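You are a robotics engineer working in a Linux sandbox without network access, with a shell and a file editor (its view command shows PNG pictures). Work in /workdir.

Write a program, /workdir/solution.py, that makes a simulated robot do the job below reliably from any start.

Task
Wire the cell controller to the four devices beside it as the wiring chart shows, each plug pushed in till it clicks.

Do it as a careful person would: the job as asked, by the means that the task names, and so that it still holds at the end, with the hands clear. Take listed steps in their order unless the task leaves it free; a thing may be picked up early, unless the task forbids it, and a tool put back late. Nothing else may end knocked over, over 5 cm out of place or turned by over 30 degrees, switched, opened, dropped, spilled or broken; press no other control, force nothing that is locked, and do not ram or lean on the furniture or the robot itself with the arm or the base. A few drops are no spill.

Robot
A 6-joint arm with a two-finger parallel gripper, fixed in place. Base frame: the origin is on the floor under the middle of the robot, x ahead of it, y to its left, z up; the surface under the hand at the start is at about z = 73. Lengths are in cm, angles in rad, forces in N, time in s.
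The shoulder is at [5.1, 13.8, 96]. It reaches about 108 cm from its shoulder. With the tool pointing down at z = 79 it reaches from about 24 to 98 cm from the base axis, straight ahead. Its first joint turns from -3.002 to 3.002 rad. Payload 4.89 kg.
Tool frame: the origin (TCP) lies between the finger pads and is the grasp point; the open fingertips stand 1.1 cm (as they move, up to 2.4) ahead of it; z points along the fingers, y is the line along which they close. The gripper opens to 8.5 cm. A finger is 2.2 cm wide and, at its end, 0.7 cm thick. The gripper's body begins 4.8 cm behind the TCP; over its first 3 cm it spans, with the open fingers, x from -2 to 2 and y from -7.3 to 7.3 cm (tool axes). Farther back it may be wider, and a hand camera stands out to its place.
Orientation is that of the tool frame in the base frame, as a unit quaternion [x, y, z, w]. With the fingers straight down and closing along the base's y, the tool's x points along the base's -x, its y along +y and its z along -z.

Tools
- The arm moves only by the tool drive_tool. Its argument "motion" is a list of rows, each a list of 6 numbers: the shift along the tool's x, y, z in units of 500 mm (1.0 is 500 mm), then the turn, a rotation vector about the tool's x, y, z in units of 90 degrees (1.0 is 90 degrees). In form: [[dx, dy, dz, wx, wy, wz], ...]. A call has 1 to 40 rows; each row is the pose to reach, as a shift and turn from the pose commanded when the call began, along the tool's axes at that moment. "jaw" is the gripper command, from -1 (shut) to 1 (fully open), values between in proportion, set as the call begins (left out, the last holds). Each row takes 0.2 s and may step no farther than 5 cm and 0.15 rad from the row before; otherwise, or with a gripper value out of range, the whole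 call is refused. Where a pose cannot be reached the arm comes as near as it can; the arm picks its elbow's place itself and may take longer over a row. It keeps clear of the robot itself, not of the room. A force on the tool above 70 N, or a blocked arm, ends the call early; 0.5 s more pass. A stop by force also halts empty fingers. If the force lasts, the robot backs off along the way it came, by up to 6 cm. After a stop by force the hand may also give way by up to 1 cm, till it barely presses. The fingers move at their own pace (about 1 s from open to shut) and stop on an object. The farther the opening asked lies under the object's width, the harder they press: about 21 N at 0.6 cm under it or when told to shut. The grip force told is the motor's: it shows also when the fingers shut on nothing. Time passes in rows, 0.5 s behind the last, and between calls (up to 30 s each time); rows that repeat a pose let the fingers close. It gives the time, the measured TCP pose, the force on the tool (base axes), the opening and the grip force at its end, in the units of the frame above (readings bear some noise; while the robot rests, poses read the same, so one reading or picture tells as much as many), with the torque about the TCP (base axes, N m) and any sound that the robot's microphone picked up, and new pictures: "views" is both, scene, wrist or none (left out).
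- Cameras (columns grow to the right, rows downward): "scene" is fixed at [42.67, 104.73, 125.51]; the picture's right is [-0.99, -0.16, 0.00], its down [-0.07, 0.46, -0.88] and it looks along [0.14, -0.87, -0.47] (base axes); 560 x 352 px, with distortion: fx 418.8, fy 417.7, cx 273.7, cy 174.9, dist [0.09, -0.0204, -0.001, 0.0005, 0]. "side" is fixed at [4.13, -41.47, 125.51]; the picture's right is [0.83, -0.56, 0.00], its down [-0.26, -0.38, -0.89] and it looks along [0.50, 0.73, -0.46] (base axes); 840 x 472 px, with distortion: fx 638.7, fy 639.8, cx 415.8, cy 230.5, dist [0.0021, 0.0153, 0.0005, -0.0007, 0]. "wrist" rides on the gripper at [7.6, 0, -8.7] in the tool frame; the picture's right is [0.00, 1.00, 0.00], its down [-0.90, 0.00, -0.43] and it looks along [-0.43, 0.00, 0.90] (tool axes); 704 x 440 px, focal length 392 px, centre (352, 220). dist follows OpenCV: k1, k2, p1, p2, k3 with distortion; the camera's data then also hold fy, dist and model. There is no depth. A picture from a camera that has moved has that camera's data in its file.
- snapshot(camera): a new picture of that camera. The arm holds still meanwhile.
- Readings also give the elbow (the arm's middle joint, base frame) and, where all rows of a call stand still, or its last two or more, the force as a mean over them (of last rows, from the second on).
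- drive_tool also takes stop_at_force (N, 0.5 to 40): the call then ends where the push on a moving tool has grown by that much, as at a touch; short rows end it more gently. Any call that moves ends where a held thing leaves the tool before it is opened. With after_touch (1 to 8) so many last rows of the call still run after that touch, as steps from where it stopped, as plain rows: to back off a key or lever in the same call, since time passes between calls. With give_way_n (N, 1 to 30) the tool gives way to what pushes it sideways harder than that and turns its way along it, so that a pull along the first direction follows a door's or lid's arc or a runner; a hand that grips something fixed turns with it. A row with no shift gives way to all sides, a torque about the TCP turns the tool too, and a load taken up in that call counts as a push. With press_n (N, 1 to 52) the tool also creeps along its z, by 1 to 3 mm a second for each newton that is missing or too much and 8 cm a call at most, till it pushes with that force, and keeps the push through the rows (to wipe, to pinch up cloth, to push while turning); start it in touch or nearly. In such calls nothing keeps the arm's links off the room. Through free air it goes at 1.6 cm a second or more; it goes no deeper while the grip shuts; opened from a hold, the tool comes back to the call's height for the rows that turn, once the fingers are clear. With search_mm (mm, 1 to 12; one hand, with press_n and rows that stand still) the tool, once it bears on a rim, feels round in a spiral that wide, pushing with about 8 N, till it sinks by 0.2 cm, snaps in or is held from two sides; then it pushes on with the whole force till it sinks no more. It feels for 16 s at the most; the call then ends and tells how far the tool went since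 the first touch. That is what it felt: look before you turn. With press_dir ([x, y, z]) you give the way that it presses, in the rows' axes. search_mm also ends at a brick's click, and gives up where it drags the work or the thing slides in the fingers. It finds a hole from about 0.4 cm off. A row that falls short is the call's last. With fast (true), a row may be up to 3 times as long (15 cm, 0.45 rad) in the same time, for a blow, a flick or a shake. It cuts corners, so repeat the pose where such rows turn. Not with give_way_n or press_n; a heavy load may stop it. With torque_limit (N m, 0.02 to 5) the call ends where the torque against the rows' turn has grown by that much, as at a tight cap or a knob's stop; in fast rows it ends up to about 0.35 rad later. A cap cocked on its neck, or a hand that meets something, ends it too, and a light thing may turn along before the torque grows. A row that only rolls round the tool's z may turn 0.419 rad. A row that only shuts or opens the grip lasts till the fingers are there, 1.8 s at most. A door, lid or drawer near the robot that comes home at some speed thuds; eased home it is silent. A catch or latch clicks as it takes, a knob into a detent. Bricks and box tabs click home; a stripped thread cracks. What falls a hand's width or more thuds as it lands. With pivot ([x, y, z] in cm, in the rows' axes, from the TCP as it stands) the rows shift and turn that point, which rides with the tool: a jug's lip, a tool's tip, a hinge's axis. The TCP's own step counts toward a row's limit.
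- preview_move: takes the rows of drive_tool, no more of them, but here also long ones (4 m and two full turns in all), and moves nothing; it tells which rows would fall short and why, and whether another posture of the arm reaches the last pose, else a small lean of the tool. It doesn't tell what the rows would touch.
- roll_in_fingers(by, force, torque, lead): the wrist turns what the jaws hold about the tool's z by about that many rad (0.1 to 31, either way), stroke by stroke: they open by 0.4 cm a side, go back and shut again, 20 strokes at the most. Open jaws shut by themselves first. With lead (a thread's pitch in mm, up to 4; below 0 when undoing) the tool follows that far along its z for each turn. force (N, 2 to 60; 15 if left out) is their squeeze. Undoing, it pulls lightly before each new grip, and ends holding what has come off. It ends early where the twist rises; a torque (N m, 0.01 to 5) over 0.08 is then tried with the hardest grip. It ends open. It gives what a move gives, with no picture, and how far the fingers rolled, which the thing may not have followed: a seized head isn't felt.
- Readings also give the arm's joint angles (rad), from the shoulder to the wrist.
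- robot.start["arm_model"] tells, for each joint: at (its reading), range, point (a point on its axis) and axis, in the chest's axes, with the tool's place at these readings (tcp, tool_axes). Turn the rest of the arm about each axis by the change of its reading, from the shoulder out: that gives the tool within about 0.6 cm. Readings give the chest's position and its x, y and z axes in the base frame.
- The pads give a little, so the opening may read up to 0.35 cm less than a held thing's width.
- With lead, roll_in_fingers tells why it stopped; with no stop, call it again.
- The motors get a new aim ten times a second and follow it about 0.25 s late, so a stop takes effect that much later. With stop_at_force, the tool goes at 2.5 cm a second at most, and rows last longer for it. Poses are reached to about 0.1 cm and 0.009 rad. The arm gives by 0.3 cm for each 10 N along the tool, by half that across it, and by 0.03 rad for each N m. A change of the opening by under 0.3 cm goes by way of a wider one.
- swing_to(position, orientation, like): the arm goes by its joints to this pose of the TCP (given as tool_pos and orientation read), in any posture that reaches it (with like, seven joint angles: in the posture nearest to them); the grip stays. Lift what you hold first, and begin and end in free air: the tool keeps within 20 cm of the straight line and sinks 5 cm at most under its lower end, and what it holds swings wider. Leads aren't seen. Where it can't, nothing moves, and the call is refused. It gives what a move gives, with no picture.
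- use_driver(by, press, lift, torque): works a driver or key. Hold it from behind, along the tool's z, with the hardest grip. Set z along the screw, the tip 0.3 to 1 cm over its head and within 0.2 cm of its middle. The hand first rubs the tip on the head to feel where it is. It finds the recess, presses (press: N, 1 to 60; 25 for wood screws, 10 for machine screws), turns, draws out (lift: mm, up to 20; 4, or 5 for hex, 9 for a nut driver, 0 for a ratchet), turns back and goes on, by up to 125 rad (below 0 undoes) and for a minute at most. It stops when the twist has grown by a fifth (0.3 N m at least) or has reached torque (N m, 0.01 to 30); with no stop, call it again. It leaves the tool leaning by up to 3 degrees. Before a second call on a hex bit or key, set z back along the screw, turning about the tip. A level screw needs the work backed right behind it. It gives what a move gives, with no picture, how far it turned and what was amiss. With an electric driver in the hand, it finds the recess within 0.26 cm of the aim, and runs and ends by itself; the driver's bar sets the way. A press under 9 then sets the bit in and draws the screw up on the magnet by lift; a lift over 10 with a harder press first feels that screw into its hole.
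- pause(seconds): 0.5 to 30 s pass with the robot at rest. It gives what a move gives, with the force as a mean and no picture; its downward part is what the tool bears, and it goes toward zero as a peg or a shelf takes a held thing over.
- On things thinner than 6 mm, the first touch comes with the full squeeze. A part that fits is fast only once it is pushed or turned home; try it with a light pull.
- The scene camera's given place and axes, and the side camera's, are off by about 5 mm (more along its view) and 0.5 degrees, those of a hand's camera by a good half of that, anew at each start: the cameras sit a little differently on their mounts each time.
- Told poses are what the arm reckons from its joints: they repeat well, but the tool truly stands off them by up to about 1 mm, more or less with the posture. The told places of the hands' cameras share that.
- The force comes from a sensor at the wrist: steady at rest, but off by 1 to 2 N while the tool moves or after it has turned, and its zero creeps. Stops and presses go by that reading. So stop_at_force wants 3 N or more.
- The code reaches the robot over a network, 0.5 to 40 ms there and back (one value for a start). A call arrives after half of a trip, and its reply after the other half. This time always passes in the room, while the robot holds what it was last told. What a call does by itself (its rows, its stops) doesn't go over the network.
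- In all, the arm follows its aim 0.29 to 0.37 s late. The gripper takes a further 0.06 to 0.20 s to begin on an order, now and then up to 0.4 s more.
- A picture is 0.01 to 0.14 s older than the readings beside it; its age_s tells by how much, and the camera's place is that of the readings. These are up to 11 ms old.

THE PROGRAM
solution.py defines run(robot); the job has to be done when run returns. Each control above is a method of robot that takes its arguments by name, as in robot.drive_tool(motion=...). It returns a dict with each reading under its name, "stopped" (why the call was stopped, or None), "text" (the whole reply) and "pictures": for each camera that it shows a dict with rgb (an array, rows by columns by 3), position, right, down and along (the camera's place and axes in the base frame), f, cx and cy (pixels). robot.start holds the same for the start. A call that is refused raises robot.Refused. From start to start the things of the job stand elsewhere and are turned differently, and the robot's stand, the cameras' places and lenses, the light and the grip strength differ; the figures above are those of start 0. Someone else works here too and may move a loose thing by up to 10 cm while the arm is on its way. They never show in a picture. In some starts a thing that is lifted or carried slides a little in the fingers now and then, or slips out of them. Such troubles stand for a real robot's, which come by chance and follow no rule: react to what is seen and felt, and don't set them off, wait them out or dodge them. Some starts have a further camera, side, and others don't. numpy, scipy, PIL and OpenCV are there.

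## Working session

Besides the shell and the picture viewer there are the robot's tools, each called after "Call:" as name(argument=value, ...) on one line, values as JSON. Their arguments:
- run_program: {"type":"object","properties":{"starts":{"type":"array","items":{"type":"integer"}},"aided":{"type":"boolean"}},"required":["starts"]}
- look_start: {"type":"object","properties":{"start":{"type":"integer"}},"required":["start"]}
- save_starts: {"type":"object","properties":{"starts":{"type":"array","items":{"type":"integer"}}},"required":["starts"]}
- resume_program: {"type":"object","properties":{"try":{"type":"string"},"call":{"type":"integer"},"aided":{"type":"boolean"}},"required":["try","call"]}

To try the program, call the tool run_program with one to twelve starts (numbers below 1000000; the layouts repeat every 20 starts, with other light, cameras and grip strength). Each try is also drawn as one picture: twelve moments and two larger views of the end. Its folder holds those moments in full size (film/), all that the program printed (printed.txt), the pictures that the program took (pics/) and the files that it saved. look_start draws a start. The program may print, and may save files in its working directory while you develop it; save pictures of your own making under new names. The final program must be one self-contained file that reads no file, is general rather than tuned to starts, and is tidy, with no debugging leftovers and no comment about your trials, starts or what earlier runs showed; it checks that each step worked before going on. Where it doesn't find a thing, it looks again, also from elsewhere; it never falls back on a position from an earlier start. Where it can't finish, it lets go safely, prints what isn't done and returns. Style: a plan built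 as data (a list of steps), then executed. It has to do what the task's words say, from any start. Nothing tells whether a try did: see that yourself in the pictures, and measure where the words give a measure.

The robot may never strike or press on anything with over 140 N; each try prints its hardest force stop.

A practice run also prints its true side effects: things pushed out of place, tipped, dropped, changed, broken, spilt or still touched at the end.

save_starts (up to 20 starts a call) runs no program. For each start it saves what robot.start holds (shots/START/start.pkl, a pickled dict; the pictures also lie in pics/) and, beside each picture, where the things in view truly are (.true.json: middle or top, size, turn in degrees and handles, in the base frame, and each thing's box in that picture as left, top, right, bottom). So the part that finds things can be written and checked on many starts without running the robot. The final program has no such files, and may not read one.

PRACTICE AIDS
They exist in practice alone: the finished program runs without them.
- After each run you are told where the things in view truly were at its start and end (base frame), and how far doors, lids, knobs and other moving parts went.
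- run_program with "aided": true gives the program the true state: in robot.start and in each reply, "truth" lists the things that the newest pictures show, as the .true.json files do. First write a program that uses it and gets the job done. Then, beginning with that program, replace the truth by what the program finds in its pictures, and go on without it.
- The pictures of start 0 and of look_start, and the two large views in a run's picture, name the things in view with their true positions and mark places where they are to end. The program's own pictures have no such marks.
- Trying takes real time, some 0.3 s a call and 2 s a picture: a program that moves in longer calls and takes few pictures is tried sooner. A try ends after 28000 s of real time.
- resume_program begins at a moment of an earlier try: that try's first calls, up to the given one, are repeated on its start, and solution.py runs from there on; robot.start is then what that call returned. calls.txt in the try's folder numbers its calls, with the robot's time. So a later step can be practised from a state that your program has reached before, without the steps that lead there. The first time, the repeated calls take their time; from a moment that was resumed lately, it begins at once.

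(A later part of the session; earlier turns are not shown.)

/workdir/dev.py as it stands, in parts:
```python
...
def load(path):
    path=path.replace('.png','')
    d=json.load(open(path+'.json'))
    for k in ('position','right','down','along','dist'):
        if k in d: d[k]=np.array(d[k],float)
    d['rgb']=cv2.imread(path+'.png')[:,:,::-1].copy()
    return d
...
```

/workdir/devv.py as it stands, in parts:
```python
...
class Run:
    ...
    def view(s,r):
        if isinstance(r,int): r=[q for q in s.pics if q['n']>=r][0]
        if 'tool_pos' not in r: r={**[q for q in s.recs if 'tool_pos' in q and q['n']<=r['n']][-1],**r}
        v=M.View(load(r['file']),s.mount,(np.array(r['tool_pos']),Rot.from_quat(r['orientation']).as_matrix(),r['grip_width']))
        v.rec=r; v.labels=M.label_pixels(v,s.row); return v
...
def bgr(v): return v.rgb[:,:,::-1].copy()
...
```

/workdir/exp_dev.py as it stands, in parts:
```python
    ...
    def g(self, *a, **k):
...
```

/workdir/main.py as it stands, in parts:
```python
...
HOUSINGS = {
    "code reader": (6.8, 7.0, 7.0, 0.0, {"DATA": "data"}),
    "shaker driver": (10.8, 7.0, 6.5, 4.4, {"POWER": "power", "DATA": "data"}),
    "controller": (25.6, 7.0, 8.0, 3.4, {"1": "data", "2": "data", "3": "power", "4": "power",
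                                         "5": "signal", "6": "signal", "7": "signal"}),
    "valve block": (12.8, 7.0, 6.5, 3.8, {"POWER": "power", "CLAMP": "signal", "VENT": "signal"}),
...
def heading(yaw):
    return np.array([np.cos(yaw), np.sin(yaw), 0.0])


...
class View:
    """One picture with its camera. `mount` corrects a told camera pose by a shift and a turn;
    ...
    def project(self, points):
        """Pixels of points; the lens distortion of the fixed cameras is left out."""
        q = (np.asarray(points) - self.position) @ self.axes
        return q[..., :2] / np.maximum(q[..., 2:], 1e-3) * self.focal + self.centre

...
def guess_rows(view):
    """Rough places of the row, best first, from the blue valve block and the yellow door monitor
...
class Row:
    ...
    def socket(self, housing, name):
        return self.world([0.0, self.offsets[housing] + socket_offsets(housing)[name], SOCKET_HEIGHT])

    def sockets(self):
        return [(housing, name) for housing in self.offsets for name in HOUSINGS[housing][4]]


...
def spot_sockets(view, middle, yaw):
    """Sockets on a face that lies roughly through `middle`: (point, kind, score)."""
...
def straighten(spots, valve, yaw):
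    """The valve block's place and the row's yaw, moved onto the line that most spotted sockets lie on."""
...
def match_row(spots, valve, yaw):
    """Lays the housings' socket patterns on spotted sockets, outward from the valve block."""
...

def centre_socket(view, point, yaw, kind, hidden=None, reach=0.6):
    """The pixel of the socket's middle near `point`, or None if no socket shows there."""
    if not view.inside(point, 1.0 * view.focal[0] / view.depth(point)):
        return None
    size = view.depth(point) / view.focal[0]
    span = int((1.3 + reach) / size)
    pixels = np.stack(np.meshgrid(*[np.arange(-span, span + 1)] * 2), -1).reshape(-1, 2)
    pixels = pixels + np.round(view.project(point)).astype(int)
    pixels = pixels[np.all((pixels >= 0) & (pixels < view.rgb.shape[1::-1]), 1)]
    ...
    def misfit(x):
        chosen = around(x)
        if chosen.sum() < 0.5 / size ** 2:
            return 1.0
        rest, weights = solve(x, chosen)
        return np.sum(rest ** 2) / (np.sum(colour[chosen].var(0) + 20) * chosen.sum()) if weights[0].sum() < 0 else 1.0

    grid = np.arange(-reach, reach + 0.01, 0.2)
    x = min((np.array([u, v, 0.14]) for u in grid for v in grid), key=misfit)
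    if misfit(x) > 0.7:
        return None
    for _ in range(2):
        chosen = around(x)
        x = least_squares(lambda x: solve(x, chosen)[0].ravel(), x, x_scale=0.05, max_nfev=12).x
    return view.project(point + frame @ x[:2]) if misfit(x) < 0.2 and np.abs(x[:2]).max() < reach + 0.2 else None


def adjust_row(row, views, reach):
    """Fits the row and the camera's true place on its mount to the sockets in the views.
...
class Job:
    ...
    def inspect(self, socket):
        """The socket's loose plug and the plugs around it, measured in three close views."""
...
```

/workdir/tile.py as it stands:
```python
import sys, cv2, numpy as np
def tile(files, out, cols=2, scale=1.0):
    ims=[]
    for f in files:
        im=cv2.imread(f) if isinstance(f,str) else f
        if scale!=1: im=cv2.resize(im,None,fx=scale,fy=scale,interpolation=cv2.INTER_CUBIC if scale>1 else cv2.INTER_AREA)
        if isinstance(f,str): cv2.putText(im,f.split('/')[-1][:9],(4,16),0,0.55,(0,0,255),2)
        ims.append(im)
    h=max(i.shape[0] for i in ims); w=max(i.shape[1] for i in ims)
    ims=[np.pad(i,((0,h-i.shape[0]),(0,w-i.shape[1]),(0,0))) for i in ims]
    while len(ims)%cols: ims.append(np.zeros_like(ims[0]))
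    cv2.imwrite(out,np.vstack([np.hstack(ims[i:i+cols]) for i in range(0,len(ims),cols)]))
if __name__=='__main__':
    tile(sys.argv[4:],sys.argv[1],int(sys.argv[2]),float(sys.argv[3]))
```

```bash
cd /workdir && cat src/50_job.py src/90_run.py
```

```text
# ---------------------------------------------------------------- the job

CARRY_HEIGHT = 6.0      # of a held plug, over the seated ones
MOST_STEPS = 24         # for one lead


class Job:
    def __init__(self, robot):
        self.robot, self.arm = robot, Arm(robot)
        self.row = None
        self.seated = set()         # sockets with their plug in
        self.loose = {}             # socket -> the loose plug that is to go there
        self.overview = []          # the views that those plugs were found in
        self.table = None           # the TableMap of the last look
        self.clasps = set(itertools.permutations(LEADS, 2))     # leads that have touched at every look
        self.burden = {}            # lead -> how surely each other one is in its way
        self.held = None            # the plug in the fingers, in the tool frame
        self.spot = None            # where that plug can be laid down
        self.pinned = False         # whether a cable lies across that plug's own
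        self.checked = False        # whether the seated plugs were seen since the last move
        self.searched = None        # the lead that was searched for since the last look
        self.freed = None           # the lead that was last laid down anew
        self.steps, self.setbacks, self.lifts = Counter(), Counter(), Counter()     # for each lead
        self.past_grips = []

    # ---- finding the housings

    def survey(self):
        """Finds the sockets, and with them the wrist camera's true place."""
        tried = []
        for _, valve, yaw in self.row_guesses():
            if all(np.linalg.norm(valve - other) > 4 for other in tried):
                tried.append(valve)
                if self.measure_row(valve, yaw):
                    return
        raise Trouble("the controller and the devices were not found")

    def row_guesses(self):
        arm = self.arm
        views = [View(picture) for picture in self.robot.start["pictures"].values()]
        yield from sorted((guess for view in views for guess in guess_rows(view)), key=lambda g: -g[0])[:2]
        for bearing in deg([0, -30, 30, 60, -60]):
            pose = arm.viewpoint(65 * heading(bearing) + TABLE_Z * UP, bearing, deg(15), 58)
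            yield from guess_rows(arm.look(*self.overhead(pose), opening=WIDE_OPEN))[:1]

    def measure_row(self, valve, yaw):
        arm, views, spots = self.arm, [], []
        for along, distance in ((8, 38), (44, 36), (25, 36), (52, 27), (-6, 27), (22, 25)):
            middle = valve + along * heading(yaw + np.pi / 2) + SOCKET_HEIGHT * UP
            views.append(arm.look(*self.overhead(arm.viewpoint(middle, yaw, deg(20), distance)), opening=WIDE_OPEN))
            spots += spot_sockets(views[-1], middle, yaw)
            valve, yaw = straighten(spots, valve, yaw)
            row = match_row(spots, valve, yaw)
            if row is not None:
                break
        else:
            return False
        left, right = row.offsets["code reader"] - 5, row.offsets["door monitor"] + 5
        for y, swing, tilt, distance in ((left, 25, 28, 22), (14, -20, 10, 22), (0, 0, 32, 20),
                                         (-14, 25, 10, 22), (right, -25, 28, 22)):
            target = row.world([0, y, SOCKET_HEIGHT])
            views.append(arm.look(arm.viewpoint(target, row.yaw + deg(swing), deg(tilt), distance)))
        row, mount, sightings = adjust_row(row, views, 0.8)
        if min(sightings.values()) == 0 or sum(sightings.values()) < 20:
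            return False
        self.row, arm.mount = row, mount
        return True

    def overhead(self, pose):
        """A way to a pose that rises first and sinks last."""
        top = max(pose[0][2], self.arm.aim[2])
        return [(np.r_[self.arm.aim[:2], top], self.arm.aim_axes), (np.r_[pose[0][:2], top], pose[1]), pose]

    # ---- finding the plugs

    def seat(self, socket, gap=0.0):
        """The plug as it sits in a socket, or stands off from that by a gap."""
        return Plug(LEAD_OF[socket], self.row.socket(*socket) - (BODY[0] + gap) * heading(self.row.yaw), self.row.axes)

    def open_ends(self, lead):
        """The lead's empty sockets, from right to left."""
        return sorted(set(ENDS[lead]) - self.seated, key=lambda s: self.row.local(self.row.socket(*s))[1])

    def see(self, *poses, **options):
        view = self.arm.look(*poses, **options)
        view.labels = label_pixels(view, self.row)
        return view

    def see_from_above(self, x, y, tilt, distance):
        """A view of a place in the row frame, taken from over the table in front of the housings."""
        arm, row = self.arm, self.row
        target = row.world([np.clip(x, -30, -5), np.clip(y, -50, 42), 0])
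        rise = row.origin[2] + 12.5 - arm.aim[2]
        first = [(arm.aim + rise * UP, arm.aim_axes)] if rise > 0 else []
        return self.see(*first, arm.viewpoint(target, row.yaw, deg(tilt), distance, deg(10)), opening=WIDE_OPEN)

    def sweep(self, x, ys, tilt, distance):
        ys = sorted(ys, reverse=bool(self.row.local(self.arm.aim)[1] > np.mean(ys)))
        return [self.see_from_above(x, y, tilt, distance) for y in ys]

    def loose_only(self, views, lead):
        return without(views, lead, solids_of(self.seat(s) for s in ENDS[lead] if s in self.seated))

    def scan(self):
        """Maps the table and finds the loose plugs."""
        self.overview = self.sweep(-19, (-33, -11, 11, 33), 0, 38)
        self.table, self.searched = TableMap(self.overview, self.row), None
        for lead in LEADS:
            self.map_plugs(lead, self.overview)
        self.clasps &= self.table.touching()
        self.burden = burdens(self.table, self.row, self.loose, self.clasps)

    def map_plugs(self, lead, views):
        """Gives the lead's left plug its left socket, so that the cable doesn't cross itself."""
        ends = self.open_ends(lead)
        plugs = sketch_plugs(self.loose_only(views, lead), self.row, lead)[:len(ends)] if ends else []
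        self.loose = {socket: plug for socket, plug in self.loose.items() if plug.lead != lead}
        self.loose.update(zip(ends, sorted(plugs, key=lambda plug: self.row.local(plug.centre)[1])))

    def close_views(self, x, y):
        return [self.see_from_above(x, y + aside, tilt, distance)
                for aside, tilt, distance in ((8, -8, 25), (0, 14, 27), (-8, -8, 25))]

    def inspect(self, socket):
        """The socket's loose plug and the plugs around it, measured in three close views."""
        rough, row = self.loose[socket], self.row
        views = self.close_views(*row.local(rough.world([-3.5, 0, 0]))[:2])

        def distance(plug):
            return np.linalg.norm(plug.centre - rough.centre)

        leads = {plug.lead for plug in self.loose.values() if distance(plug) < 7}
        plugs = [plug for lead in leads
                 for plug in find_plugs(self.loose_only(views, lead), row, lead, len(self.open_ends(lead)))]
        own = min((plug for plug in plugs if plug.lead == rough.lead), key=distance, default=None)
        if own is None or distance(own) > 3:
            raise Trouble(f"the {rough.lead} plug is not where it was")
        return own, [plug for plug in plugs if plug is not own], views

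    # ---- planning

    def burden_on(self, lead, wired):
        """How surely a wired lead, or else a loose one, is in the lead's way."""
        return max([0] + [self.burden[lead][other] for other in LEADS if wired != bool(self.open_ends(other))])

    def easily_freed(self, lead):
        return len(self.open_ends(lead)) == 2 and lead != self.freed and self.burden_on(lead, wired=False) < 0.5

    def steps_for(self, lead):
        """A lead that lies under wired ones, or that can't be wired as it lies, is first laid down anew."""
        ends = self.open_ends(lead)
        missing = not set(ends) <= set(self.loose)
        if missing and self.searched != lead:
            return [Step("search", lead)]
        stuck = missing or self.setbacks[lead] >= (2 if len(ends) == 2 else 4)
        if stuck or self.easily_freed(lead) and self.burden_on(lead, wired=True) > 0.4:
            return ([Step("unplug", lead, socket) for socket in ENDS[lead] if socket in self.seated]
                    + [Step("free", lead)] + [Step("connect", lead, socket) for socket in ENDS[lead]])
        return [Step("connect", lead, socket) for socket in order_ends(self.row, self.loose, lead)]

    def make_plan(self):
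        """The steps that are left, going by the last look. A lead that is begun is finished first,
        one that keeps failing goes last."""
        def rank(lead):
            return self.steps[lead] // 12, len(self.open_ends(lead)), lead not in (self.freed, self.searched)

        leads = [lead for lead in LEADS if self.open_ends(lead) and self.steps[lead] < MOST_STEPS]
        order = sorted(order_leads(self.table, self.row, leads, self.burden), key=rank)
        plan = [step for lead in order for step in self.steps_for(lead)]
        if not self.checked:
            plan.insert(0 if "pop" in self.arm.heard else len(plan), Step("check"))
        return plan

    # ---- taking hold

    def least_tilt(self, socket):
        """The tilt with which the arm reaches the socket."""
        for tilt in np.arange(TILT, deg(39), deg(2)):
            axes = hand(self.row.yaw, tilt)
            if all(self.arm.reaches(self.seat(socket).centre + rise * UP - fingertip(0) * axes[:, 2], axes) for rise in (0, 4)):
                break
        return tilt

    def fits(self, grip):
        return (all(self.arm.reaches(*grip.pose(back=back)) for back in (0, 5, 10))
                and hand_fits(self.row, [self.seat(s) for s in self.seated], *grip.pose(), grip.opening))

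    def choose_grip(self, socket, plug, neighbours, views):
        row, neighbours = self.row, neighbours + [self.seat(s) for s in self.seated]
        cable, clear = trace_cable(plug, views, row)
        cables = find_cables(views + self.overview, row, plug.centre, [plug] + neighbours)
        own = cables.pop(plug.lead)
        apart = np.linalg.norm((own[:, None] - cable) * [1, 1, 0.4], axis=-1).min(1) > 0.6
        finder = GripFinder(row, plug, np.concatenate([own[apart], *cables.values()]), neighbours, self.fits)
        grip = finder.best(self.least_tilt(socket), cable, clear, self.past_grips)
        if grip is None or grip.cost > (5 if self.easily_freed(plug.lead) else 22):
            self.setbacks[plug.lead] += 1
            raise Trouble(f"the {plug.lead} plug lies where the fingers can't get at it")
        near = plug.centre + grip.draw
        if grip.use == "wire":      # it would be laid down on coming back from the socket, and pushing it back kinks it
            near = near + (-8 - row.local(near)[0]) * heading(row.yaw)
        self.spot = free_spot(finder, near, stub(row, OTHER_END[socket]))
        self.pinned = finder.pinned()
        return grip

    def approach(self, grip):
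        return self.see(grip.pose(grip.landing, 10), grip.pose(grip.landing, 5), opening=max(grip.opening, 2.7))

    def take(self, socket):
        """Shuts the fingers on the socket's loose plug, or on its cable if they can't get at the plug,
        and draws it free. Gives the grip."""
        self.checked = False
        plug, neighbours, views = self.inspect(socket)
        lead = plug.lead

        def own(pictures):
            return without(self.loose_only(pictures, lead), lead, solids_of(n for n in neighbours if n.lead == lead))

        plug = settle_plug(plug, own(views), self.row)
        grip = self.choose_grip(socket, plug, neighbours, views)
        view = self.approach(grip)
        if grip.use == "pull":
            there = cable_is_there(lead, grip, view)
        else:
            there = not plug_has_left(plug, view)
            closer = settle_plug(plug, own(views + [view]), self.row)
            grip = replace(grip, tip=grip.tip + (closer.centre - plug.centre), yaw=grip.yaw + wrap(closer.yaw - plug.yaw))
            plug = closer
        if not there:
            raise Trouble(f"the {lead} plug has moved")
        self.shut_on(lead, grip)
        if grip.use != "pull":
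            self.note_held(plug, grip)
        if grip.draw.any():
            self.arm.shift(grip.draw + 0.2 * UP, step=0.7, stop_at_force=5)
        return grip

    def reach(self, pose, force, lead):
        self.arm.move(pose, step=1, stop_at_force=force, rest=1)
        if np.linalg.norm(self.arm.position - pose[0]) > 0.45:
            raise Trouble(f"the fingers met something at the {lead} lead")

    def shut_on(self, lead, grip):
        """On a plug the fingers shut gently at first, lest they crush a cable beside it."""
        arm = self.arm
        self.past_grips.append(grip)
        arm.move(grip.pose(grip.landing, 3.5), step=2, opening=grip.first_opening, rest=3 * (grip.first_opening == 0))
        self.reach(grip.pose(grip.landing), 6, lead)
        if grip.landing[:2].any():
            self.reach(grip.pose(grip.landing * UP), 7, lead)
        if grip.landing[2] > 0:
            arm.move(opening=grip.opening, rest=3)
            self.reach(grip.pose(), 6, lead)
        low, high = {"wire": (1.3, 1.72), "shift": (0.2, 1.72)}.get(grip.use, (0.08, 0.55))
        if grip.opening > high > 1:
            arm.move(opening=high, rest=3)
        if arm.opening < high + 0.15 or high < 1:
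            arm.move(opening=0, rest=2)
        if not low < arm.opening < high:
            raise Trouble(f"the fingers shut to {arm.opening:.2f} cm at the {lead} lead")

    def note_held(self, plug, grip):
        """The pads have set the plug square between them."""
        arm = self.arm
        forward = unit(arm.axes.T @ plug.axes[:, 0] * [1, 0, 1])
        across = np.array([0, np.sign(np.cos(plug.yaw - grip.yaw)), 0])
        self.held = Plug(plug.lead, arm.axes.T @ (plug.centre - arm.position) * [1, 0, 1],
                         np.stack([forward, across, np.cross(forward, across)], 1))

    def in_hand(self):
        """The held plug in the base frame."""
        return Plug(self.held.lead, self.arm.position + self.arm.axes @ self.held.centre, self.arm.axes @ self.held.axes)

    def holding(self, centre, axes):
        """The tool's pose that puts the held plug there."""
        tool = axes @ self.held.axes.T
        return centre - tool @ self.held.centre, tool

    def carry(self, x, y, axes):
        """Lifts the held plug and brings it over a place in the row frame. From under a cable it goes forward
        first. If the lead is caught, the plug goes back the way it came, to be laid down there."""
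        arm, row, plug = self.arm, self.row, self.in_hand()
        width, here = arm.opening, row.local(plug.centre)
        way = [(here, plug.axes)]
        if self.pinned:
            ahead = row.local(plug.world([np.clip(-6 - here[0], 0, 4), 0, 0]))
            way = [(ahead, plug.axes), ([min(x, -6), ahead[1]], axes)]
        elif here[0] > -6:
            way.append(([-6, here[1]], plug.axes))
        trail = [(arm.aim, arm.aim_axes)]
        for place, turned in way + [([x, y], axes)]:
            pose = self.holding(row.world([*place[:2], CARRY_HEIGHT]), turned)
            if not arm.move(pose, step=2, stop_at_force=6) or np.linalg.norm(arm.force[:2]) > 8:
                arm.move(*trail[::-1], step=1, stop_at_force=10)
                self.spot = None
                raise Trouble(f"the {plug.lead} lead is caught")
            trail.append(pose)
        if arm.opening < min(width - 0.25, 1.2):
            self.held = None
            raise Trouble(f"the {plug.lead} plug slipped out")

    def lay_down(self):
        """Lays the held plug on its spot, pointing toward the faces as far as the wrist allows."""
        arm, row, plug = self.arm, self.row, self.in_hand()
        yaw, hand_yaw = wrap(plug.yaw - row.yaw), wrap(np.arctan2(-arm.axes[0, 1], arm.axes[1, 1]) - row.yaw)
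        swing = np.clip(np.clip(yaw, -deg(40), deg(40)) - yaw, -deg(80) - hand_yaw, deg(80) - hand_yaw)
        self.pinned = False
        if self.spot is not None:
            self.carry(*row.local(self.spot)[:2], turn("z", swing) @ plug.axes)
        arm.shift((BODY[2] + 0.05 - row.local(self.in_hand().centre)[2]) * UP, step=1, stop_at_force=4)

    def let_go(self):
        """Lays down what is held, opens the fingers and lifts them clear, giving way to a cable that clings."""
        arm = self.arm
        if self.held is not None and arm.opening > 0.15:
            try:
                self.lay_down()
            except Trouble as trouble:
                print(trouble)
        self.held = None
        if arm.asked < max(arm.opening - 0.12, 0.1):
            arm.move(opening=arm.opening + 0.9, rest=2)
        for _ in range(6):
            start, rise = arm.aim, 10 - self.row.local(arm.aim)[2]
            if rise < 0.5 or arm.shift(rise / arm.aim_axes[2, 2] * arm.aim_axes[:, 2], step=1.5, stop_at_force=4):
                return
            away = unit(arm.force * [1, 1, 0])
            arm.shift(0.7 * unit(start - arm.aim) + 1.5 * away, step=1, stop_at_force=5)

    # ---- plugging in

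    def gap(self):
        """How far the held plug's body stands off the faces."""
        return -self.row.local(self.in_hand().centre)[0] - BODY[0]

    def before(self, socket, gap, rise=0.0):
        """The tool's pose that holds the plug in line with the socket, its tip that far from the face."""
        return self.holding(self.seat(socket, TIP[KIND[self.held.lead]] + gap).centre + rise * UP, self.row.axes)

    def enter(self, socket, feel):
        """Sets the held plug's tip into the socket, straight or feeling for the hole. Tells whether it went in."""
        arm = self.arm
        arm.move(self.before(socket, 0.5), step=0.5, rest=2)
        if feel:
            arm.move(self.before(socket, 0.15), step=0.4, rest=1)
            arm.move(rest=3, press_n=13, press_dir=[float(v) for v in arm.aim_axes.T @ heading(self.row.yaw)], search_mm=6)
            arm.aim, arm.aim_axes = arm.position, arm.axes
        else:
            arm.move(self.before(socket, -0.55), step=0.3, rest=2)
        return self.gap() < TIP[KIND[self.held.lead]] - 0.22 or "snap" in arm.heard

    def push_home(self):
        """Pushes the held plug on till it clicks, then takes the load off. Tells whether it clicked."""
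        arm, forward = self.arm, heading(self.row.yaw)
        for _ in range(7):
            if "snap" in arm.heard or -arm.force @ forward > 26:
                break
            arm.shift(max(0.25, (arm.position - arm.aim) @ forward + self.gap() + 0.35) * forward, step=0.3, rest=1)
        if "snap" in arm.heard:
            arm.shift(0.15 * forward, rest=1)
        arm.move((arm.position, arm.axes), step=0.4)
        return "snap" in arm.heard

    def back_out(self):
        self.arm.shift(-max(4 - self.gap(), 0) * heading(self.row.yaw), step=0.7)

    def take_seated(self, socket, plug):
        self.checked = False
        tilt = self.least_tilt(socket)
        grip = Grip("wire", plug.world([-0.3, 0, FINGER_HALF_WIDTH * np.sin(tilt) - 0.5]), self.row.yaw, tilt, 2.5)
        self.arm.move(grip.pose(back=10), opening=grip.opening)
        self.shut_on(plug.lead, grip)
        self.note_held(plug, grip)
        self.spot = None

    # ---- laying a lead down anew

    def grip_middle(self, lead, plugs):
        """A grip on the lead's cable, as near to its middle as the fingers can get."""
        row = self.row

        def within_reach(places):
            grips = [Grip("lift", row.origin, row.yaw, tilt, 0) for tilt in deg([0, -25, 25])]
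            return np.array([x > TABLE_EDGE and any(self.arm.reaches(*grip.pose(row.axes @ [x, y, 0])) for grip in grips)
                             for x, y in places], bool)

        cells = self.table.cells(lead)[::7]
        cells = cells[within_reach(cells)]
        if len(cells) < 5:
            raise Trouble(f"the {lead} lead was not found within reach")
        x, y = cells[np.argsort(off_middle(cells, plugs))[4]]
        views = self.close_views(x + 1, y)
        solids = list(self.loose.values()) + [self.seat(s) for s in self.seated]
        cables = find_cables(views, row, row.world([x + 4, y, 0]), solids)
        own = cables.pop(lead)
        own = own[within_reach(row.local(own)[:, :2])]
        clutter = Clutter(row, np.concatenate(list(cables.values())), solids, self.fits)
        grips = clutter.cheapest(clutter.on_lead(own, 0.7 * off_middle(row.local(own)[:, :2], plugs)), self.past_grips)
        if not grips or grips[0].cost > 22:
            raise Trouble(f"the {lead} lead lies where the fingers can't get at it")
        return grips[0]

    def aloft(self, place, height, yaw):
        return self.arm.aloft(self.row.world([*place, height]), self.row.yaw + yaw)

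    def way_to_bed(self, lead, grip, plugs):
        """How far the lead will hang from the grip, and the poses that carry it to a free place and draw it out
        there, with the inside of its bend toward the faces."""
        row = self.row
        place, yaw = row.local(grip.tip)[:2], wrap(grip.yaw - row.yaw)
        near = [cell for cell in self.table.cells(lead) - place if np.linalg.norm(cell) < 8]
        side = 1 if np.sum(near, 0) @ heading(yaw + np.pi / 2)[:2] > 0 else -1
        legs = legs_of(place, yaw + side * np.pi / 2, plugs)
        hang = legs.max()
        for bend, angle in beds(self.table, row, lead, legs, self.seated)[:2000]:
            ahead, turned = heading(angle)[:2], angle - side * np.pi / 2
            if all(self.arm.reaches(row.world([*bend, 3]), hand(row.yaw + t, 0)) for t in np.linspace(yaw, turned, 12)):
                way = [self.aloft((place + bend + hang * ahead) / 2, hang + 10, (yaw + turned) / 2)]
                way += [self.aloft(bend + out * ahead, height, turned) for out, height in
                        ((hang - 0.5, hang + 10), (hang - 0.5, hang + 1), (0.64 * hang, 0.62 * hang), (1.5, 2), (0, 0.5))]
                if all(self.arm.reaches(*pose) for pose in way):
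                    return hang, way
        raise Trouble(f"there is no room for the {lead} lead")

    def lift_clear(self, grip, hang):
        """Lifts the held lead till it is past every wired one. Where a plug hooks on one, it pulls gently
        from other sides. Tells whether the lead came free."""
        arm, row = self.arm, self.row
        (x, y, _), yaw = row.local(grip.tip), wrap(grip.yaw - row.yaw)
        arm.move(grip.pose(grip.landing * [1, 1, 0] + UP), step=2, stop_at_force=5)
        for k, place in enumerate([(x, y), (4, y), (-8, min(y + 20, 40)), (-8, max(y - 20, -50)), (x, y)]):
            top = SOCKET_HEIGHT + np.sqrt((min(hang, 30) + 22) ** 2 - place[0] ** 2 - (place[1] - y) ** 2)
            if k and not arm.move(self.aloft(place, 30, yaw), step=2, stop_at_force=5):
                continue
            if arm.move(self.aloft(place, max(top, hang + 10), yaw), step=2, stop_at_force=4):
                return True
        return False

    # ---- the steps

    def search(self, step):
        """Looks for a lead's missing plugs from nearer by and from other sides."""
        self.searched = step.lead
        seen = self.table.cells(step.lead)[:, 1]
        ys = np.arange(seen.min() - 4, seen.max() + 12, 12) if len(seen) else np.arange(-50, 47, 16)
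        tilt = (14, -6, 22)[self.steps[step.lead] % 3]
        self.map_plugs(step.lead, [view for x in (-9, -21) for view in self.sweep(x, ys, tilt, 28)])

    def free(self, step):
        """Lifts a loose lead from under the others, by its middle, and lays it down on top of them.
        After three misses its plugs are tried as they lie."""
        arm, lead = self.arm, step.lead
        self.checked = False
        self.lifts[lead] += 1
        if self.lifts[lead] % 3 == 0:
            self.freed, self.setbacks[lead] = lead, 0
        plugs = np.reshape([self.row.local(p.centre)[:2] for p in self.loose.values() if p.lead == lead], (-1, 2))
        grip = self.grip_middle(lead, plugs)
        hang, way = self.way_to_bed(lead, grip, plugs)
        if not cable_is_there(lead, grip, self.approach(grip)):
            raise Trouble(f"the {lead} lead has moved")
        self.shut_on(lead, grip)
        clear = self.lift_clear(grip, hang)
        if arm.move(*way[:2], step=2, stop_at_force=5, rest=4) and arm.move(*way[2:-1], step=1, stop_at_force=6):
            arm.move(way[-1], step=1, stop_at_force=4)
        else:
            arm.move(self.aloft((-12, self.row.local(grip.tip)[1]), 20, wrap(grip.yaw - self.row.yaw)), step=2,
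                     stop_at_force=8)
            arm.move(grip.pose(0.5 * UP), step=1.5, stop_at_force=8)
        if not clear:
            raise Trouble(f"the {lead} lead is caught")
        if arm.opening < 0.08:
            raise Trouble(f"the {lead} lead slipped out")
        self.freed, self.setbacks[lead], self.lifts[lead] = lead, 0, 0

    def unplug(self, step):
        """Takes the one seated plug of a lead out again, so that the lead can be laid down anew."""
        self.take_seated(step.socket, self.seat(step.socket))
        self.back_out()
        self.seated.remove(step.socket)
        self.arm.heard = ""

    def connect(self, step):
        arm, row, lead, socket = self.arm, self.row, step.lead, step.socket
        self.setbacks[lead] += 1
        if self.take(socket).use != "wire":
            return
        if KIND[lead] == "data" and arm.opening < 1.5:
            self.setbacks[lead] += 2
            raise Trouble(f"the {lead} plug lies on its side")
        self.carry(-6.5 if self.pinned else -8, row.local(row.socket(*socket))[1], row.axes)
        arm.move(self.before(socket, 1.3, CARRY_HEIGHT - SOCKET_HEIGHT), self.before(socket, 1.3), step=2)
        arm.heard = arm.heard.replace("snap", "")
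        if not any(self.enter(socket, feel) and self.push_home() for feel in (False, True)):
            self.back_out()
            raise Trouble(f"the {lead} plug did not click into {' '.join(socket)}")
        self.seated.add(socket)
        self.held, self.setbacks[lead] = None, 0

    def check(self, _):
        """Looks at every seated plug, and pushes home one that stands off."""
        self.checked, self.arm.heard = True, ""
        views = self.sweep(-5, (-28, -9, 9, 28), -8, 26)
        for socket in sorted(self.seated):
            plug = max((fit_plug(self.seat(socket, gap), views, (0.3, 0, 0, 0, 0.02, 0.03)) for gap in (0, 0.7)),
                       key=lambda p: p.match)
            gap = -self.row.local(plug.centre)[0] - BODY[0]
            if plug.match < 0.6:
                print(f"the {plug.lead} plug has come out of {' '.join(socket)}")
                self.seated.remove(socket)
            elif gap > 0.25 and self.steps[plug.lead] < MOST_STEPS:
                self.reseat(socket, plug)

    def reseat(self, socket, plug):
        self.steps[plug.lead] += 6
        self.take_seated(socket, plug)
        self.arm.heard = ""
        self.push_home()
        self.held = None
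        self.let_go()

    def execute(self, step):
        """Does a step, frees the hand whatever came of it, and looks at what is left."""
        self.steps[step.lead] += 1
        try:
            getattr(self, step.action)(step)
        except (Trouble, self.robot.Refused) as trouble:
            print(trouble)
        self.let_go()
        if step.action != "search" and len(self.seated) < len(LEAD_OF):
            self.scan()


def run(robot):
    job = Job(robot)
    try:
        job.survey()
        job.scan()
        while plan := job.make_plan():
            job.execute(plan[0])
    except Trouble as trouble:
        print(trouble)
    for socket in sorted(set(LEAD_OF) - job.seated):
        print(f"not done: the {LEAD_OF[socket]} lead in {' '.join(socket)}")
```

```bash
cd /workdir; cat devv.py t_surv.py exp_log.py; ls runs/025_start135 runs/025_start135/pics; cat runs/025_start135/printed.txt | cut -c1-300 | head -30
```

```text
from dev import *
from tile import tile
import main as M
from scipy.spatial.transform import Rotation as Rot
class Run:
    def __init__(s,name):
        s.recs=runlog(name); n=[r for r in s.recs if 'note' in r and 'row' in r['note']][0]['note']
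        s.row=M.Row(np.array(n['row'][0]),n['row'][1],n['row'][2]); s.mount=np.array(n['mount'])
        s.pics=[r for r in s.recs if 'file' in r]
    def view(s,r):
        if isinstance(r,int): r=[q for q in s.pics if q['n']>=r][0]
        if 'tool_pos' not in r: r={**[q for q in s.recs if 'tool_pos' in q and q['n']<=r['n']][-1],**r}
        v=M.View(load(r['file']),s.mount,(np.array(r['tool_pos']),Rot.from_quat(r['orientation']).as_matrix(),r['grip_width']))
        v.rec=r; v.labels=M.label_pixels(v,s.row); return v
PAL=np.array([(255,120,40),(40,220,40),(30,30,255),(20,140,255),(0,0,0),(200,40,150),(30,240,255),(128,128,128),(255,255,255)],np.uint8)
def bgr(v): return v.rgb[:,:,::-1].copy()
def truths(r,lead):
    T=r.get('truth') or []; T=T['things'] if isinstance(T,dict) else T; out=[]
    for t in T:
        if t['name']==lead+' plug':
            yaw=M.deg(t.get('yaw',0)+90); out.append((np.array(t['centre'])+M.heading(yaw)*(0.45-M.TIP[M.KIND[lead]]/2),yaw,t))
    return out
def draw(im,v,p,col=(255,255,255)):
    for s in M.plug_solids(p.lead):
        cv2.polylines(im,[cv2.convexHull((v.project(p.world(s))*8).astype(np.int32))],True,col,1,cv2.LINE_AA,3)
def top(R,views,z=0.7,s=7,x0=-34,x1=3,y0=-48,y1=48):
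    Y,X=np.meshgrid(np.arange(y1,y0,-1/s),np.arange(x1,x0,-1/s)); P=R.row.world(np.stack([X,Y,np.full_like(X,z)],-1))
    best=np.full(X.shape,1e9); out=np.zeros(X.shape+(3,),np.uint8)
    for v in views:
        ok=v.sample(np.float32(~M.gripper_outline(v,4)),P)>.5; d=np.where(ok,np.linalg.norm(P-v.position,axis=-1),1e9)
        m=d<best; out[m]=v.sample(bgr(v),P)[m]; best[m]=d[m]
    return out,(lambda q:np.stack([(y1-np.asarray(q)[...,1])*s,(x1-np.asarray(q)[...,0])*s],-1).astype(np.int32))
def P(d): return M.Plug(d['lead'],np.array(d['centre']),np.array(d['axes']))
def cases(runs,pat='',only=None):
    """(name,R,note,plug,close views,overview views) for each grip"""
    import re
    for run in runs:
        R=Run(run)
        for r in R.recs:
            g=r.get('note',{})
            if 'grip' in g and re.search(pat,g['grip']['use']) and (only is None or f"{run[9:]}:{r['n']}" in only):
                pics=[q for q in R.pics if q['n']<=r['n']]; k=len(pics)-3; j=k
                while j>0 and pics[j-1]['tag'].endswith('scan'): j-=1
                yield f"{run[9:]}:{r['n']}",R,g,P(g['plug']),[R.view(q) for q in pics[k:]],(lambda R=R,s=pics[j:k][-4:]:[R.view(q) for q in s]),r['n']
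def show_grip(v,p,g,text,S=300):
    im=bgr(v); draw(im,v,p); A=M.hand(g['yaw'],g['tilt']); tip=np.array(g['tip']); L=np.array(g.get('landing',np.zeros(3)))
    for t,o,col in ((tip+L,0 if L[2] else g['opening'],(255,255,0)),(tip,g['opening'],(255,0,255))):
        for s in (-1,1):
            q=t+np.array([[a,s*(o/2+b),0] for a,b in ((-1.1,0),(1.1,0),(1.1,.75),(-1.1,.75))])@A.T
            cv2.polylines(im,[v.project(q).astype(np.int32)],True,col,1,cv2.LINE_AA)
    cv2.arrowedLine(im,*[tuple(v.project(x).astype(int).tolist()) for x in (tip,tip+np.array(g['draw']))],(255,0,255),1,cv2.LINE_AA)
    c=v.project(p.centre).astype(int); x0=np.clip(c[0]-120,0,464); y0=np.clip(c[1]-140,0,200); im=cv2.resize(im[y0:y0+240,x0:x0+240],(S,S))
    for c,w in (((255,255,255),3),((0,0,0),1)): cv2.putText(im,text,(3,S-8),0,.48,c,w)
    return im
from devv import *
import sys
for s in sys.argv[1:]:
    d=glob.glob(f'runs/*_start{s}')[-1]; vs=[M.View(load(f)) for f in sorted(glob.glob(d+'/pics/000_*.png'))]
    G=sorted((g for v in vs for g in M.guess_rows(v)),key=lambda g:-g[0])[:2]
    print(s,[(round(g[0],2),g[1].round(1),round(np.degrees(g[2]))) for g in G])
    _,valve,yaw=G[0]; spots=[]
    for f,al in zip(sorted(glob.glob(d+'/pics/*_wrist.png'))[1:4],(8,42,25)):
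        sp=M.spot_sockets(M.View(load(f)),valve+al*M.heading(yaw+np.pi/2)+2.8*M.UP,yaw); spots+=sp
        print('  ',[(round(float((p-valve)@M.heading(yaw)),1),round(float((p-valve)@M.heading(yaw+np.pi/2)),1),k[0],round(float(c),2)) for p,k,c in sorted(sp,key=lambda q:q[0][1])], M.match_row(spots,valve,yaw) is not None)
import json, time
LOG = open("log.jsonl", "w")
class Spy:
    """dev only: logs every call, with the truth."""
    def __init__(s, robot):
        s.r = robot; s.start = robot.start; s.Refused = robot.Refused; s.n = 0; s.tag = ""; s.truth = []; s.t0 = time.time()
    def __getattr__(s, name):
        f = getattr(s.r, name)
        def call(**kw):
            r = f(**kw); s.n += 1
            if r.get("truth") is not None and r.get("pictures"): s.truth = r["truth"]
            rec = {k: v for k, v in r.items() if k not in ("pictures", "text") and not k.startswith(("chest", "joints allow", "elbow"))}
            rec.update(n=s.n, call=name, tag=s.tag, real=round(time.time() - s.t0, 1), kw={k: (len(v) if k == "motion" else v) for k, v in kw.items()},
                       cams={c: [float(v) for v in p["position"]] for c, p in (r.get("pictures") or {}).items()})
            LOG.write(json.dumps(rec, default=lambda o: np.asarray(o).tolist()) + "\n"); LOG.flush()
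            return r
        return call
    def note(s, **kw):
        LOG.write(json.dumps(dict(note=kw, n=s.n), default=lambda o: np.asarray(o).tolist()) + "\n"); LOG.flush()
runs/025_start135:
calls.txt
film
film.png
log.jsonl
pics
printed.txt
solution.py
steps.txt

runs/025_start135/pics:
000_scene.json
000_scene.png
000_side.json
000_side.png
000_wrist.json
000_wrist.png
001_wrist.json
001_wrist.png
002_wrist.json
002_wrist.png
004_wrist.json
004_wrist.png
005_wrist.json
005_wrist.png
006_wrist.json
006_wrist.png
008_wrist.json
008_wrist.png
009_wrist.json
009_wrist.png
010_wrist.json
010_wrist.png
012_wrist.json
012_wrist.png
013_wrist.json
013_wrist.png
015_wrist.json
015_wrist.png
016_wrist.json
016_wrist.png
12 ! the controller and the devices were not found
not done: the blue lead in code reader DATA
not done: the blue lead in controller 1
not done: the green lead in controller 2
not done: the red lead in controller 3
not done: the orange lead in controller 4
not done: the black lead in controller 5
not done: the purple lead in controller 6
not done: the yellow lead in controller 7
not done: the yellow lead in door monitor SIGNAL
not done: the green lead in shaker driver DATA
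not done: the red lead in shaker driver POWER
not done: the purple lead in valve block CLAMP
not done: the orange lead in valve block POWER
not done: the black lead in valve block VENT
END real 40 calls 12 {}
```

```bash
cd /workdir && cat > t_s135.py <<'E'
from devv import *
d='runs/025_start135'
vs=[M.View(load(f)) for f in sorted(glob.glob(d+'/pics/000_*.png'))]
G=sorted((g for v in vs for g in M.guess_rows(v)),key=lambda g:-g[0])[:2]
print([(round(g[0],2),g[1].round(1),round(np.degrees(g[2]))) for g in G])
_,valve,yaw=G[0]; spots=[]
W=[M.View(load(f)) for f in sorted(glob.glob(d+'/pics/*_wrist.png'))[1:8]]
for v,al in zip(W,(8,44)):
    sp=M.spot_sockets(v,valve+al*M.heading(yaw+np.pi/2)+2.8*M.UP,yaw); spots+=sp
    valve,yaw=M.straighten(spots,valve,yaw)
    print('  ',[(round(float((p-valve)@M.heading(yaw)),1),round(float((p-valve)@M.heading(yaw+np.pi/2)),1),k[0],round(float(c),2)) for p,k,c in sorted(sp,key=lambda q:q[0][1])])
    row=M.match_row(spots,valve,yaw)
print(row)
for it in range(3):
    row,mount,s=M.adjust_row(row,W,0.8)
    print(row,mount.round(3),s)
ims=[]
for v in W:
    im=bgr(v)
    for k in row.sockets(): cv2.circle(im,tuple(v.project(row.socket(*k)).astype(int).tolist()),3,(255,0,255),-1)
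    ims.append(cv2.resize(im,(560,350)))
ims.append(ims[0]*0); ims.append(ims[0]*0)
cv2.imwrite('v/a.png',np.vstack([np.hstack(ims[k:k+3]) for k in (0,3,6)]))
E
python t_s135.py
```

```text
[(np.float64(1.46), array([62.2,  2.4, 73. ]), -1), (np.float64(1.27), array([61.7,  2.6, 73. ]), -1)]
   [(-0.0, -12.7, 's', 0.75), (11.8, -10.4, 'd', 0.57), (0.0, -3.4, 's', 0.85), (0.0, 0.5, 's', 0.87), (-0.0, 4.3, 'p', 0.87), (-0.0, 12.9, 's', 0.85), (0.0, 16.3, 's', 0.85), (-0.0, 19.8, 's', 0.86), (-0.0, 23.2, 'p', 0.84), (0.0, 26.6, 'p', 0.83), (0.0, 30.1, 'd', 0.79), (-0.0, 33.4, 'd', 0.75)]
   [(0.0, 15.9, 's', 0.83), (0.0, 19.4, 's', 0.86), (0.0, 22.8, 'p', 0.87), (11.6, 25.9, 'p', 0.58), (0.0, 26.3, 'p', 0.85), (0.0, 29.7, 'd', 0.81), (0.0, 33.1, 'd', 0.82), (0.0, 42.4, 'd', 0.87), (0.0, 46.8, 'p', 0.85), (-0.0, 56.8, 'd', 0.85), (11.5, 61.9, 'p', 0.58)]
Row(origin=array([61.4539424 , 25.55088905, 73.        ]), yaw=np.float64(0.0015191058309831735), offsets={'code reader': np.float64(33.54999999999963), 'shaker driver': np.float64(21.39999999999982), 'controller': np.float64(0.0), 'valve block': np.float64(-22.700000000000053), 'door monitor': np.float64(-35.84999999999997)})
Row(origin=array([61.51953499, 25.46329504, 73.12934708]), yaw=np.float64(-0.0002487577093520186), offsets={'code reader': np.float64(33.539141204659344), 'shaker driver': np.float64(21.52582186068773), 'controller': 0.0, 'valve block': np.float64(-22.48519947762142), 'door monitor': np.float64(-35.84999999999997)}) [0.03  0.223 0.353 0.002 0.    0.003] {'code reader': 2, 'shaker driver': 2, 'controller': 31, 'valve block': 9, 'door monitor': 0}
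Row(origin=array([61.52091443, 25.45688377, 73.12503148]), yaw=np.float64(-0.0001567200888601118), offsets={'code reader': np.float64(33.54038772857937), 'shaker driver': np.float64(21.533823081633937), 'controller': 0.0, 'valve block': np.float64(-22.48500514546625), 'door monitor': np.float64(-35.50999369520039)}) [0.023 0.221 0.355 0.002 0.    0.003] {'code reader': 2, 'shaker driver': 4, 'controller': 31, 'valve block': 9, 'door monitor': 1}
Row(origin=array([61.52085851, 25.45694297, 73.12510134]), yaw=np.float64(-0.00015824201524662385), offsets={'code reader': np.float64(33.54040723785181), 'shaker driver': np.float64(21.53382201301236), 'controller': 0.0, 'valve block': np.float64(-22.48499632747066), 'door monitor': np.float64(-35.50995883261729)}) [0.023 0.221 0.355 0.002 0.    0.003] {'code reader': 2, 'shaker driver': 4, 'controller': 31, 'valve block': 9, 'door monitor': 1}
```

View /workdir/v/a.png

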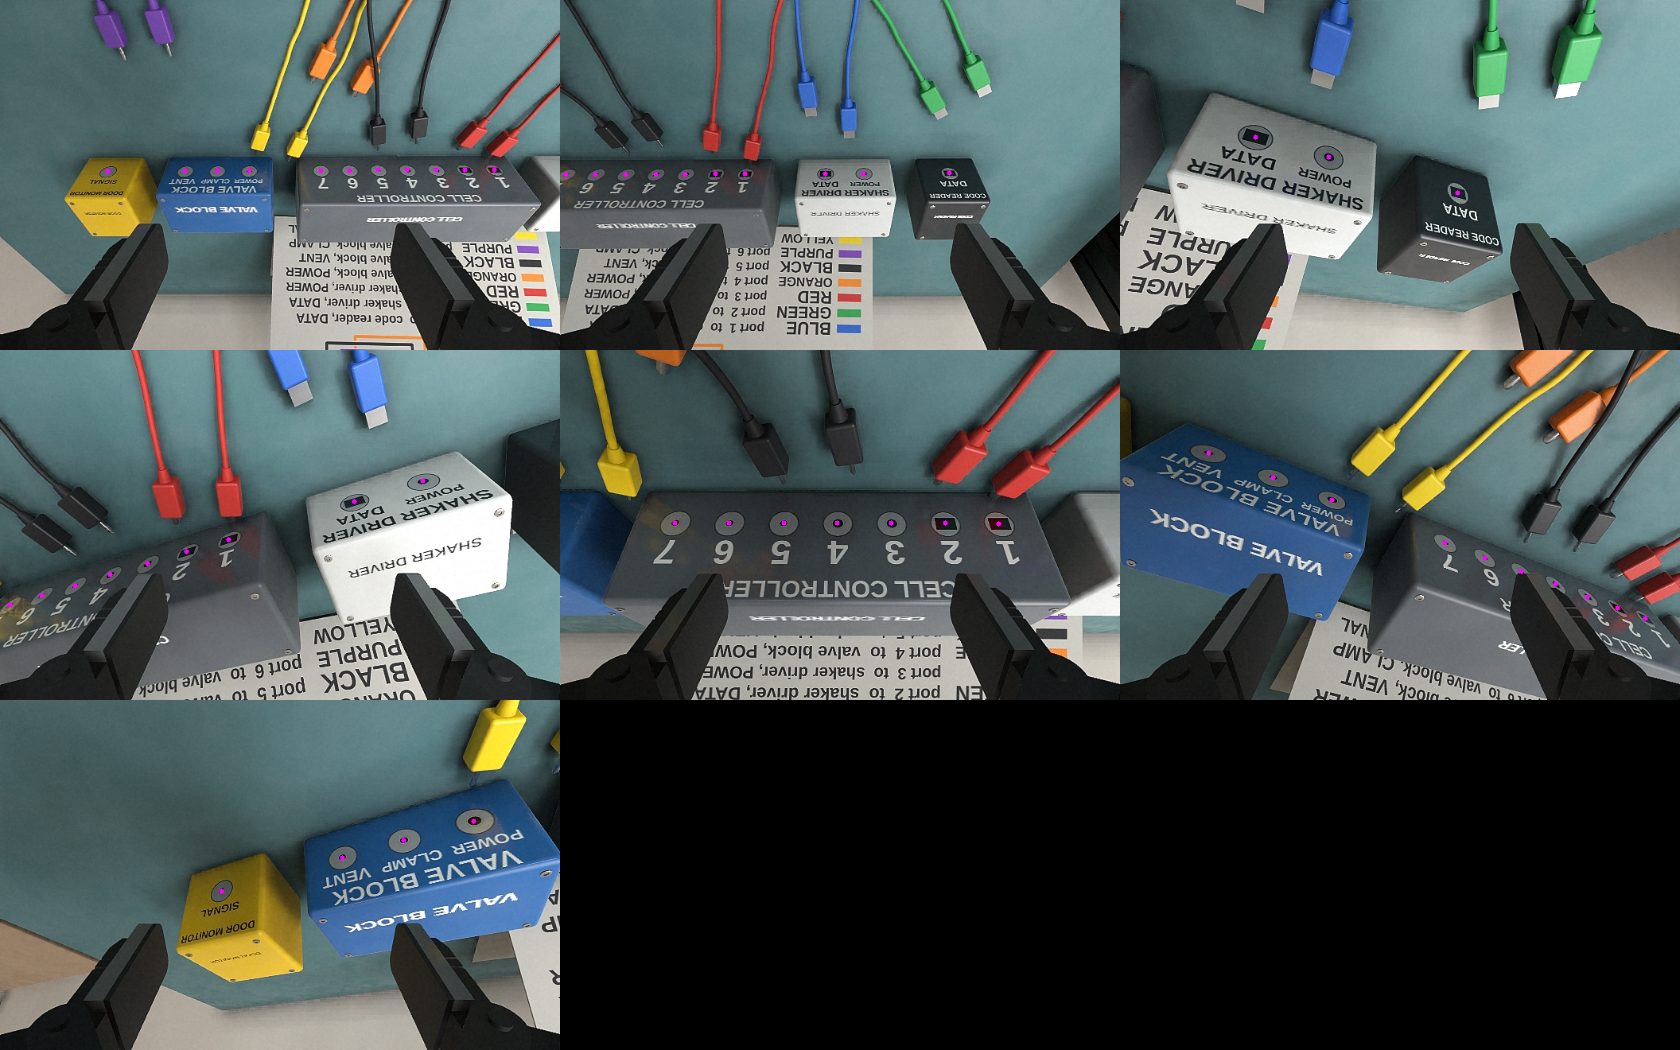

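```bash
cd /workdir && cat > t_s2.py <<'E'
from devv import *
import sys,re,inspect
src=inspect.getsource(M.centre_socket).replace('if misfit(x) > 0.7:\n        return None','if misfit(x) > 0.7:\n        return ("coarse",round(misfit(x),2))').replace('    return view.project(point + frame','    return (round(misfit(x),2),x.round(2).tolist())\n    return view.project(point + frame')
ns=dict(M.__dict__); exec(src,ns); cs=ns['centre_socket']
d='runs/025_start135'
W=[M.View(load(f)) for f in sorted(glob.glob(d+'/pics/*_wrist.png'))[1:8]]
row=M.Row(np.array([61.4539424 , 25.55088905, 73.]),0.0015,{'code reader': 33.55, 'shaker driver': 21.4, 'controller': 0.0, 'valve block': -22.7, 'door monitor': -35.85})
for it in range(2):
    for k in [('door monitor','SIGNAL'),('code reader','DATA'),('shaker driver','POWER'),('shaker driver','DATA')]:
        print(k,[cs(v,row.socket(*k),row.yaw,M.HOUSINGS[k[0]][4][k[1]],reach=0.8) for v in W])
    row,_,_=M.adjust_row(row,W,0.8)
E
python t_s2.py | sed 's/np.float64//g'; cat exp_dev.py; cat exp_lay.py | head -40
```

```text
('door monitor', 'SIGNAL') [((0.25), [-0.03, 0.02, 0.04]), None, None, None, None, None, ((0.38), [0.09, -0.12, 0.05])]
('code reader', 'DATA') [None, ((0.08), [-0.02, -0.03, 0.03]), ((0.1), [-0.12, -0.0, -0.01]), None, None, None, None]
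('shaker driver', 'POWER') [None, ((0.16), [0.03, -0.0, 0.05]), ((0.13), [2.1, -1.2, 14.77]), ((0.4), [0.24, -0.06, 0.06]), None, None, None]
('shaker driver', 'DATA') [None, ((0.12), [-0.02, -0.0, 0.04]), ((0.24), [-0.18, 0.01, 0.04]), ((0.28), [0.15, -0.06, 0.06]), None, None, None]
('door monitor', 'SIGNAL') [((0.18), [0.36, 0.04, 0.03]), None, None, None, None, None, ((0.25), [0.34, -0.03, 0.03])]
('code reader', 'DATA') [None, ((0.07), [-0.0, -0.01, 0.03]), ((0.08), [0.01, -0.01, 0.01]), None, None, None, None]
('shaker driver', 'POWER') [None, ((0.12), [0.0, -0.01, 0.04]), ((0.23), [0.01, -0.01, 0.03]), ((0.25), [-0.0, 0.05, 0.03]), None, None, None]
('shaker driver', 'DATA') [None, ((0.09), [-0.0, -0.01, 0.04]), ((0.18), [0.01, -0.01, 0.03]), ((0.19), [-0.0, 0.04, 0.03]), None, None, None]
import traceback
OUT = []; CNT = Counter()
def _wrap(name):
    f = getattr(Job, name)
    def g(self, *a, **k):
        spy = self.robot; old = spy.tag
        step = bool(a) and isinstance(a[0], Step)
        spy.tag = (f"{a[0].lead} {name}" if step else name if name in ("scan", "survey", "reseat") else (old.split() or [""])[0] + " " + name)
        if step:
            CNT[name] += 1
            if name != "connect": OUT.append(f"{spy.n} {name} {a[0].lead}")
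        try:
            out = f(self, *a, **k)
            if name == "survey": spy.note(row=[self.row.origin, self.row.yaw, self.row.offsets], mount=self.arm.mount)
            if name == "scan": spy.note(loose=[vars(p) for p in self.loose.values()], seated=list(self.seated), burden=self.burden)
            if name == "choose_grip":
                p = a[1]; spy.note(grip=vars(out), plug=vars(p), socket=a[0], seated=list(self.seated), neighbours=[vars(q) for q in a[2]], spot=self.spot)
                q = self.row.local(p.centre)
                OUT.append(f"{spy.n} {p.lead} {a[0][1]} {q[0]:.1f},{q[1]:.1f},{q[2]:.1f} {np.degrees(wrap(p.yaw - self.row.yaw)):.0f} m{p.match:.2f} {out.use} t{np.degrees(out.tilt):.0f} L{(out.landing @ p.axes).round(1)} c{out.cost:.1f} {'pinned' * int(self.pinned)}")
            if name == "way_to_bed":
                spy.note(lift=vars(a[1]), way=[w[0] for w in out[1]]); e, s = self.row.local([out[1][-1][0], out[1][2][0]])
                OUT.append(f"   at {self.row.local(a[1].tip).round(1)} yaw {np.degrees(wrap(a[1].yaw - self.row.yaw)):.0f} c{a[1].cost:.1f} L{a[1].landing.round(1)} -> {e[:2].round()} from {s.round()}")
            if name == "lift_clear": OUT.append(f"{spy.n}   clear {out} hang {a[1]:.0f} at {self.row.local(self.arm.position).round()}")
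            if name == "take" and self.held is not None: spy.note(held=vars(self.held))
            return out
        except Trouble as t:
            if not hasattr(t, "seen"): t.seen = 1; spy.note(trouble=str(t)); OUT.append(f"{spy.n} ! {t}"); print(spy.n, end=" ! ")
            raise
        finally:
            spy.tag = old
            open("steps.txt", "w").write("\n".join(OUT) + "\n")
    setattr(Job, name, g)
for _n in "survey scan search inspect choose_grip take carry enter push_home let_go connect check free unplug grip_middle way_to_bed lift_clear reseat".split():
    _wrap(_n)
_run = run
def run(robot):
    spy = Spy(robot)
    try: _run(spy)
    except Exception: traceback.print_exc(file=__import__("sys").stdout)
    print("END real", round(time.time() - spy.t0), "calls", spy.n, dict(CNT))
def run(robot):
    spy = Spy(robot); job = Job(spy)
    job.survey(); spy.note(row=[job.row.origin, job.row.yaw, job.row.offsets], mount=job.arm.mount)
    spy.tag = "scan"
    job.sweep(-14, (-33, -11, 11, 33), 0, 36)
    spy.tag = "low"
    job.sweep(-24, (-42, -28, -14, 0, 14, 28, 40), 0, 24)
```

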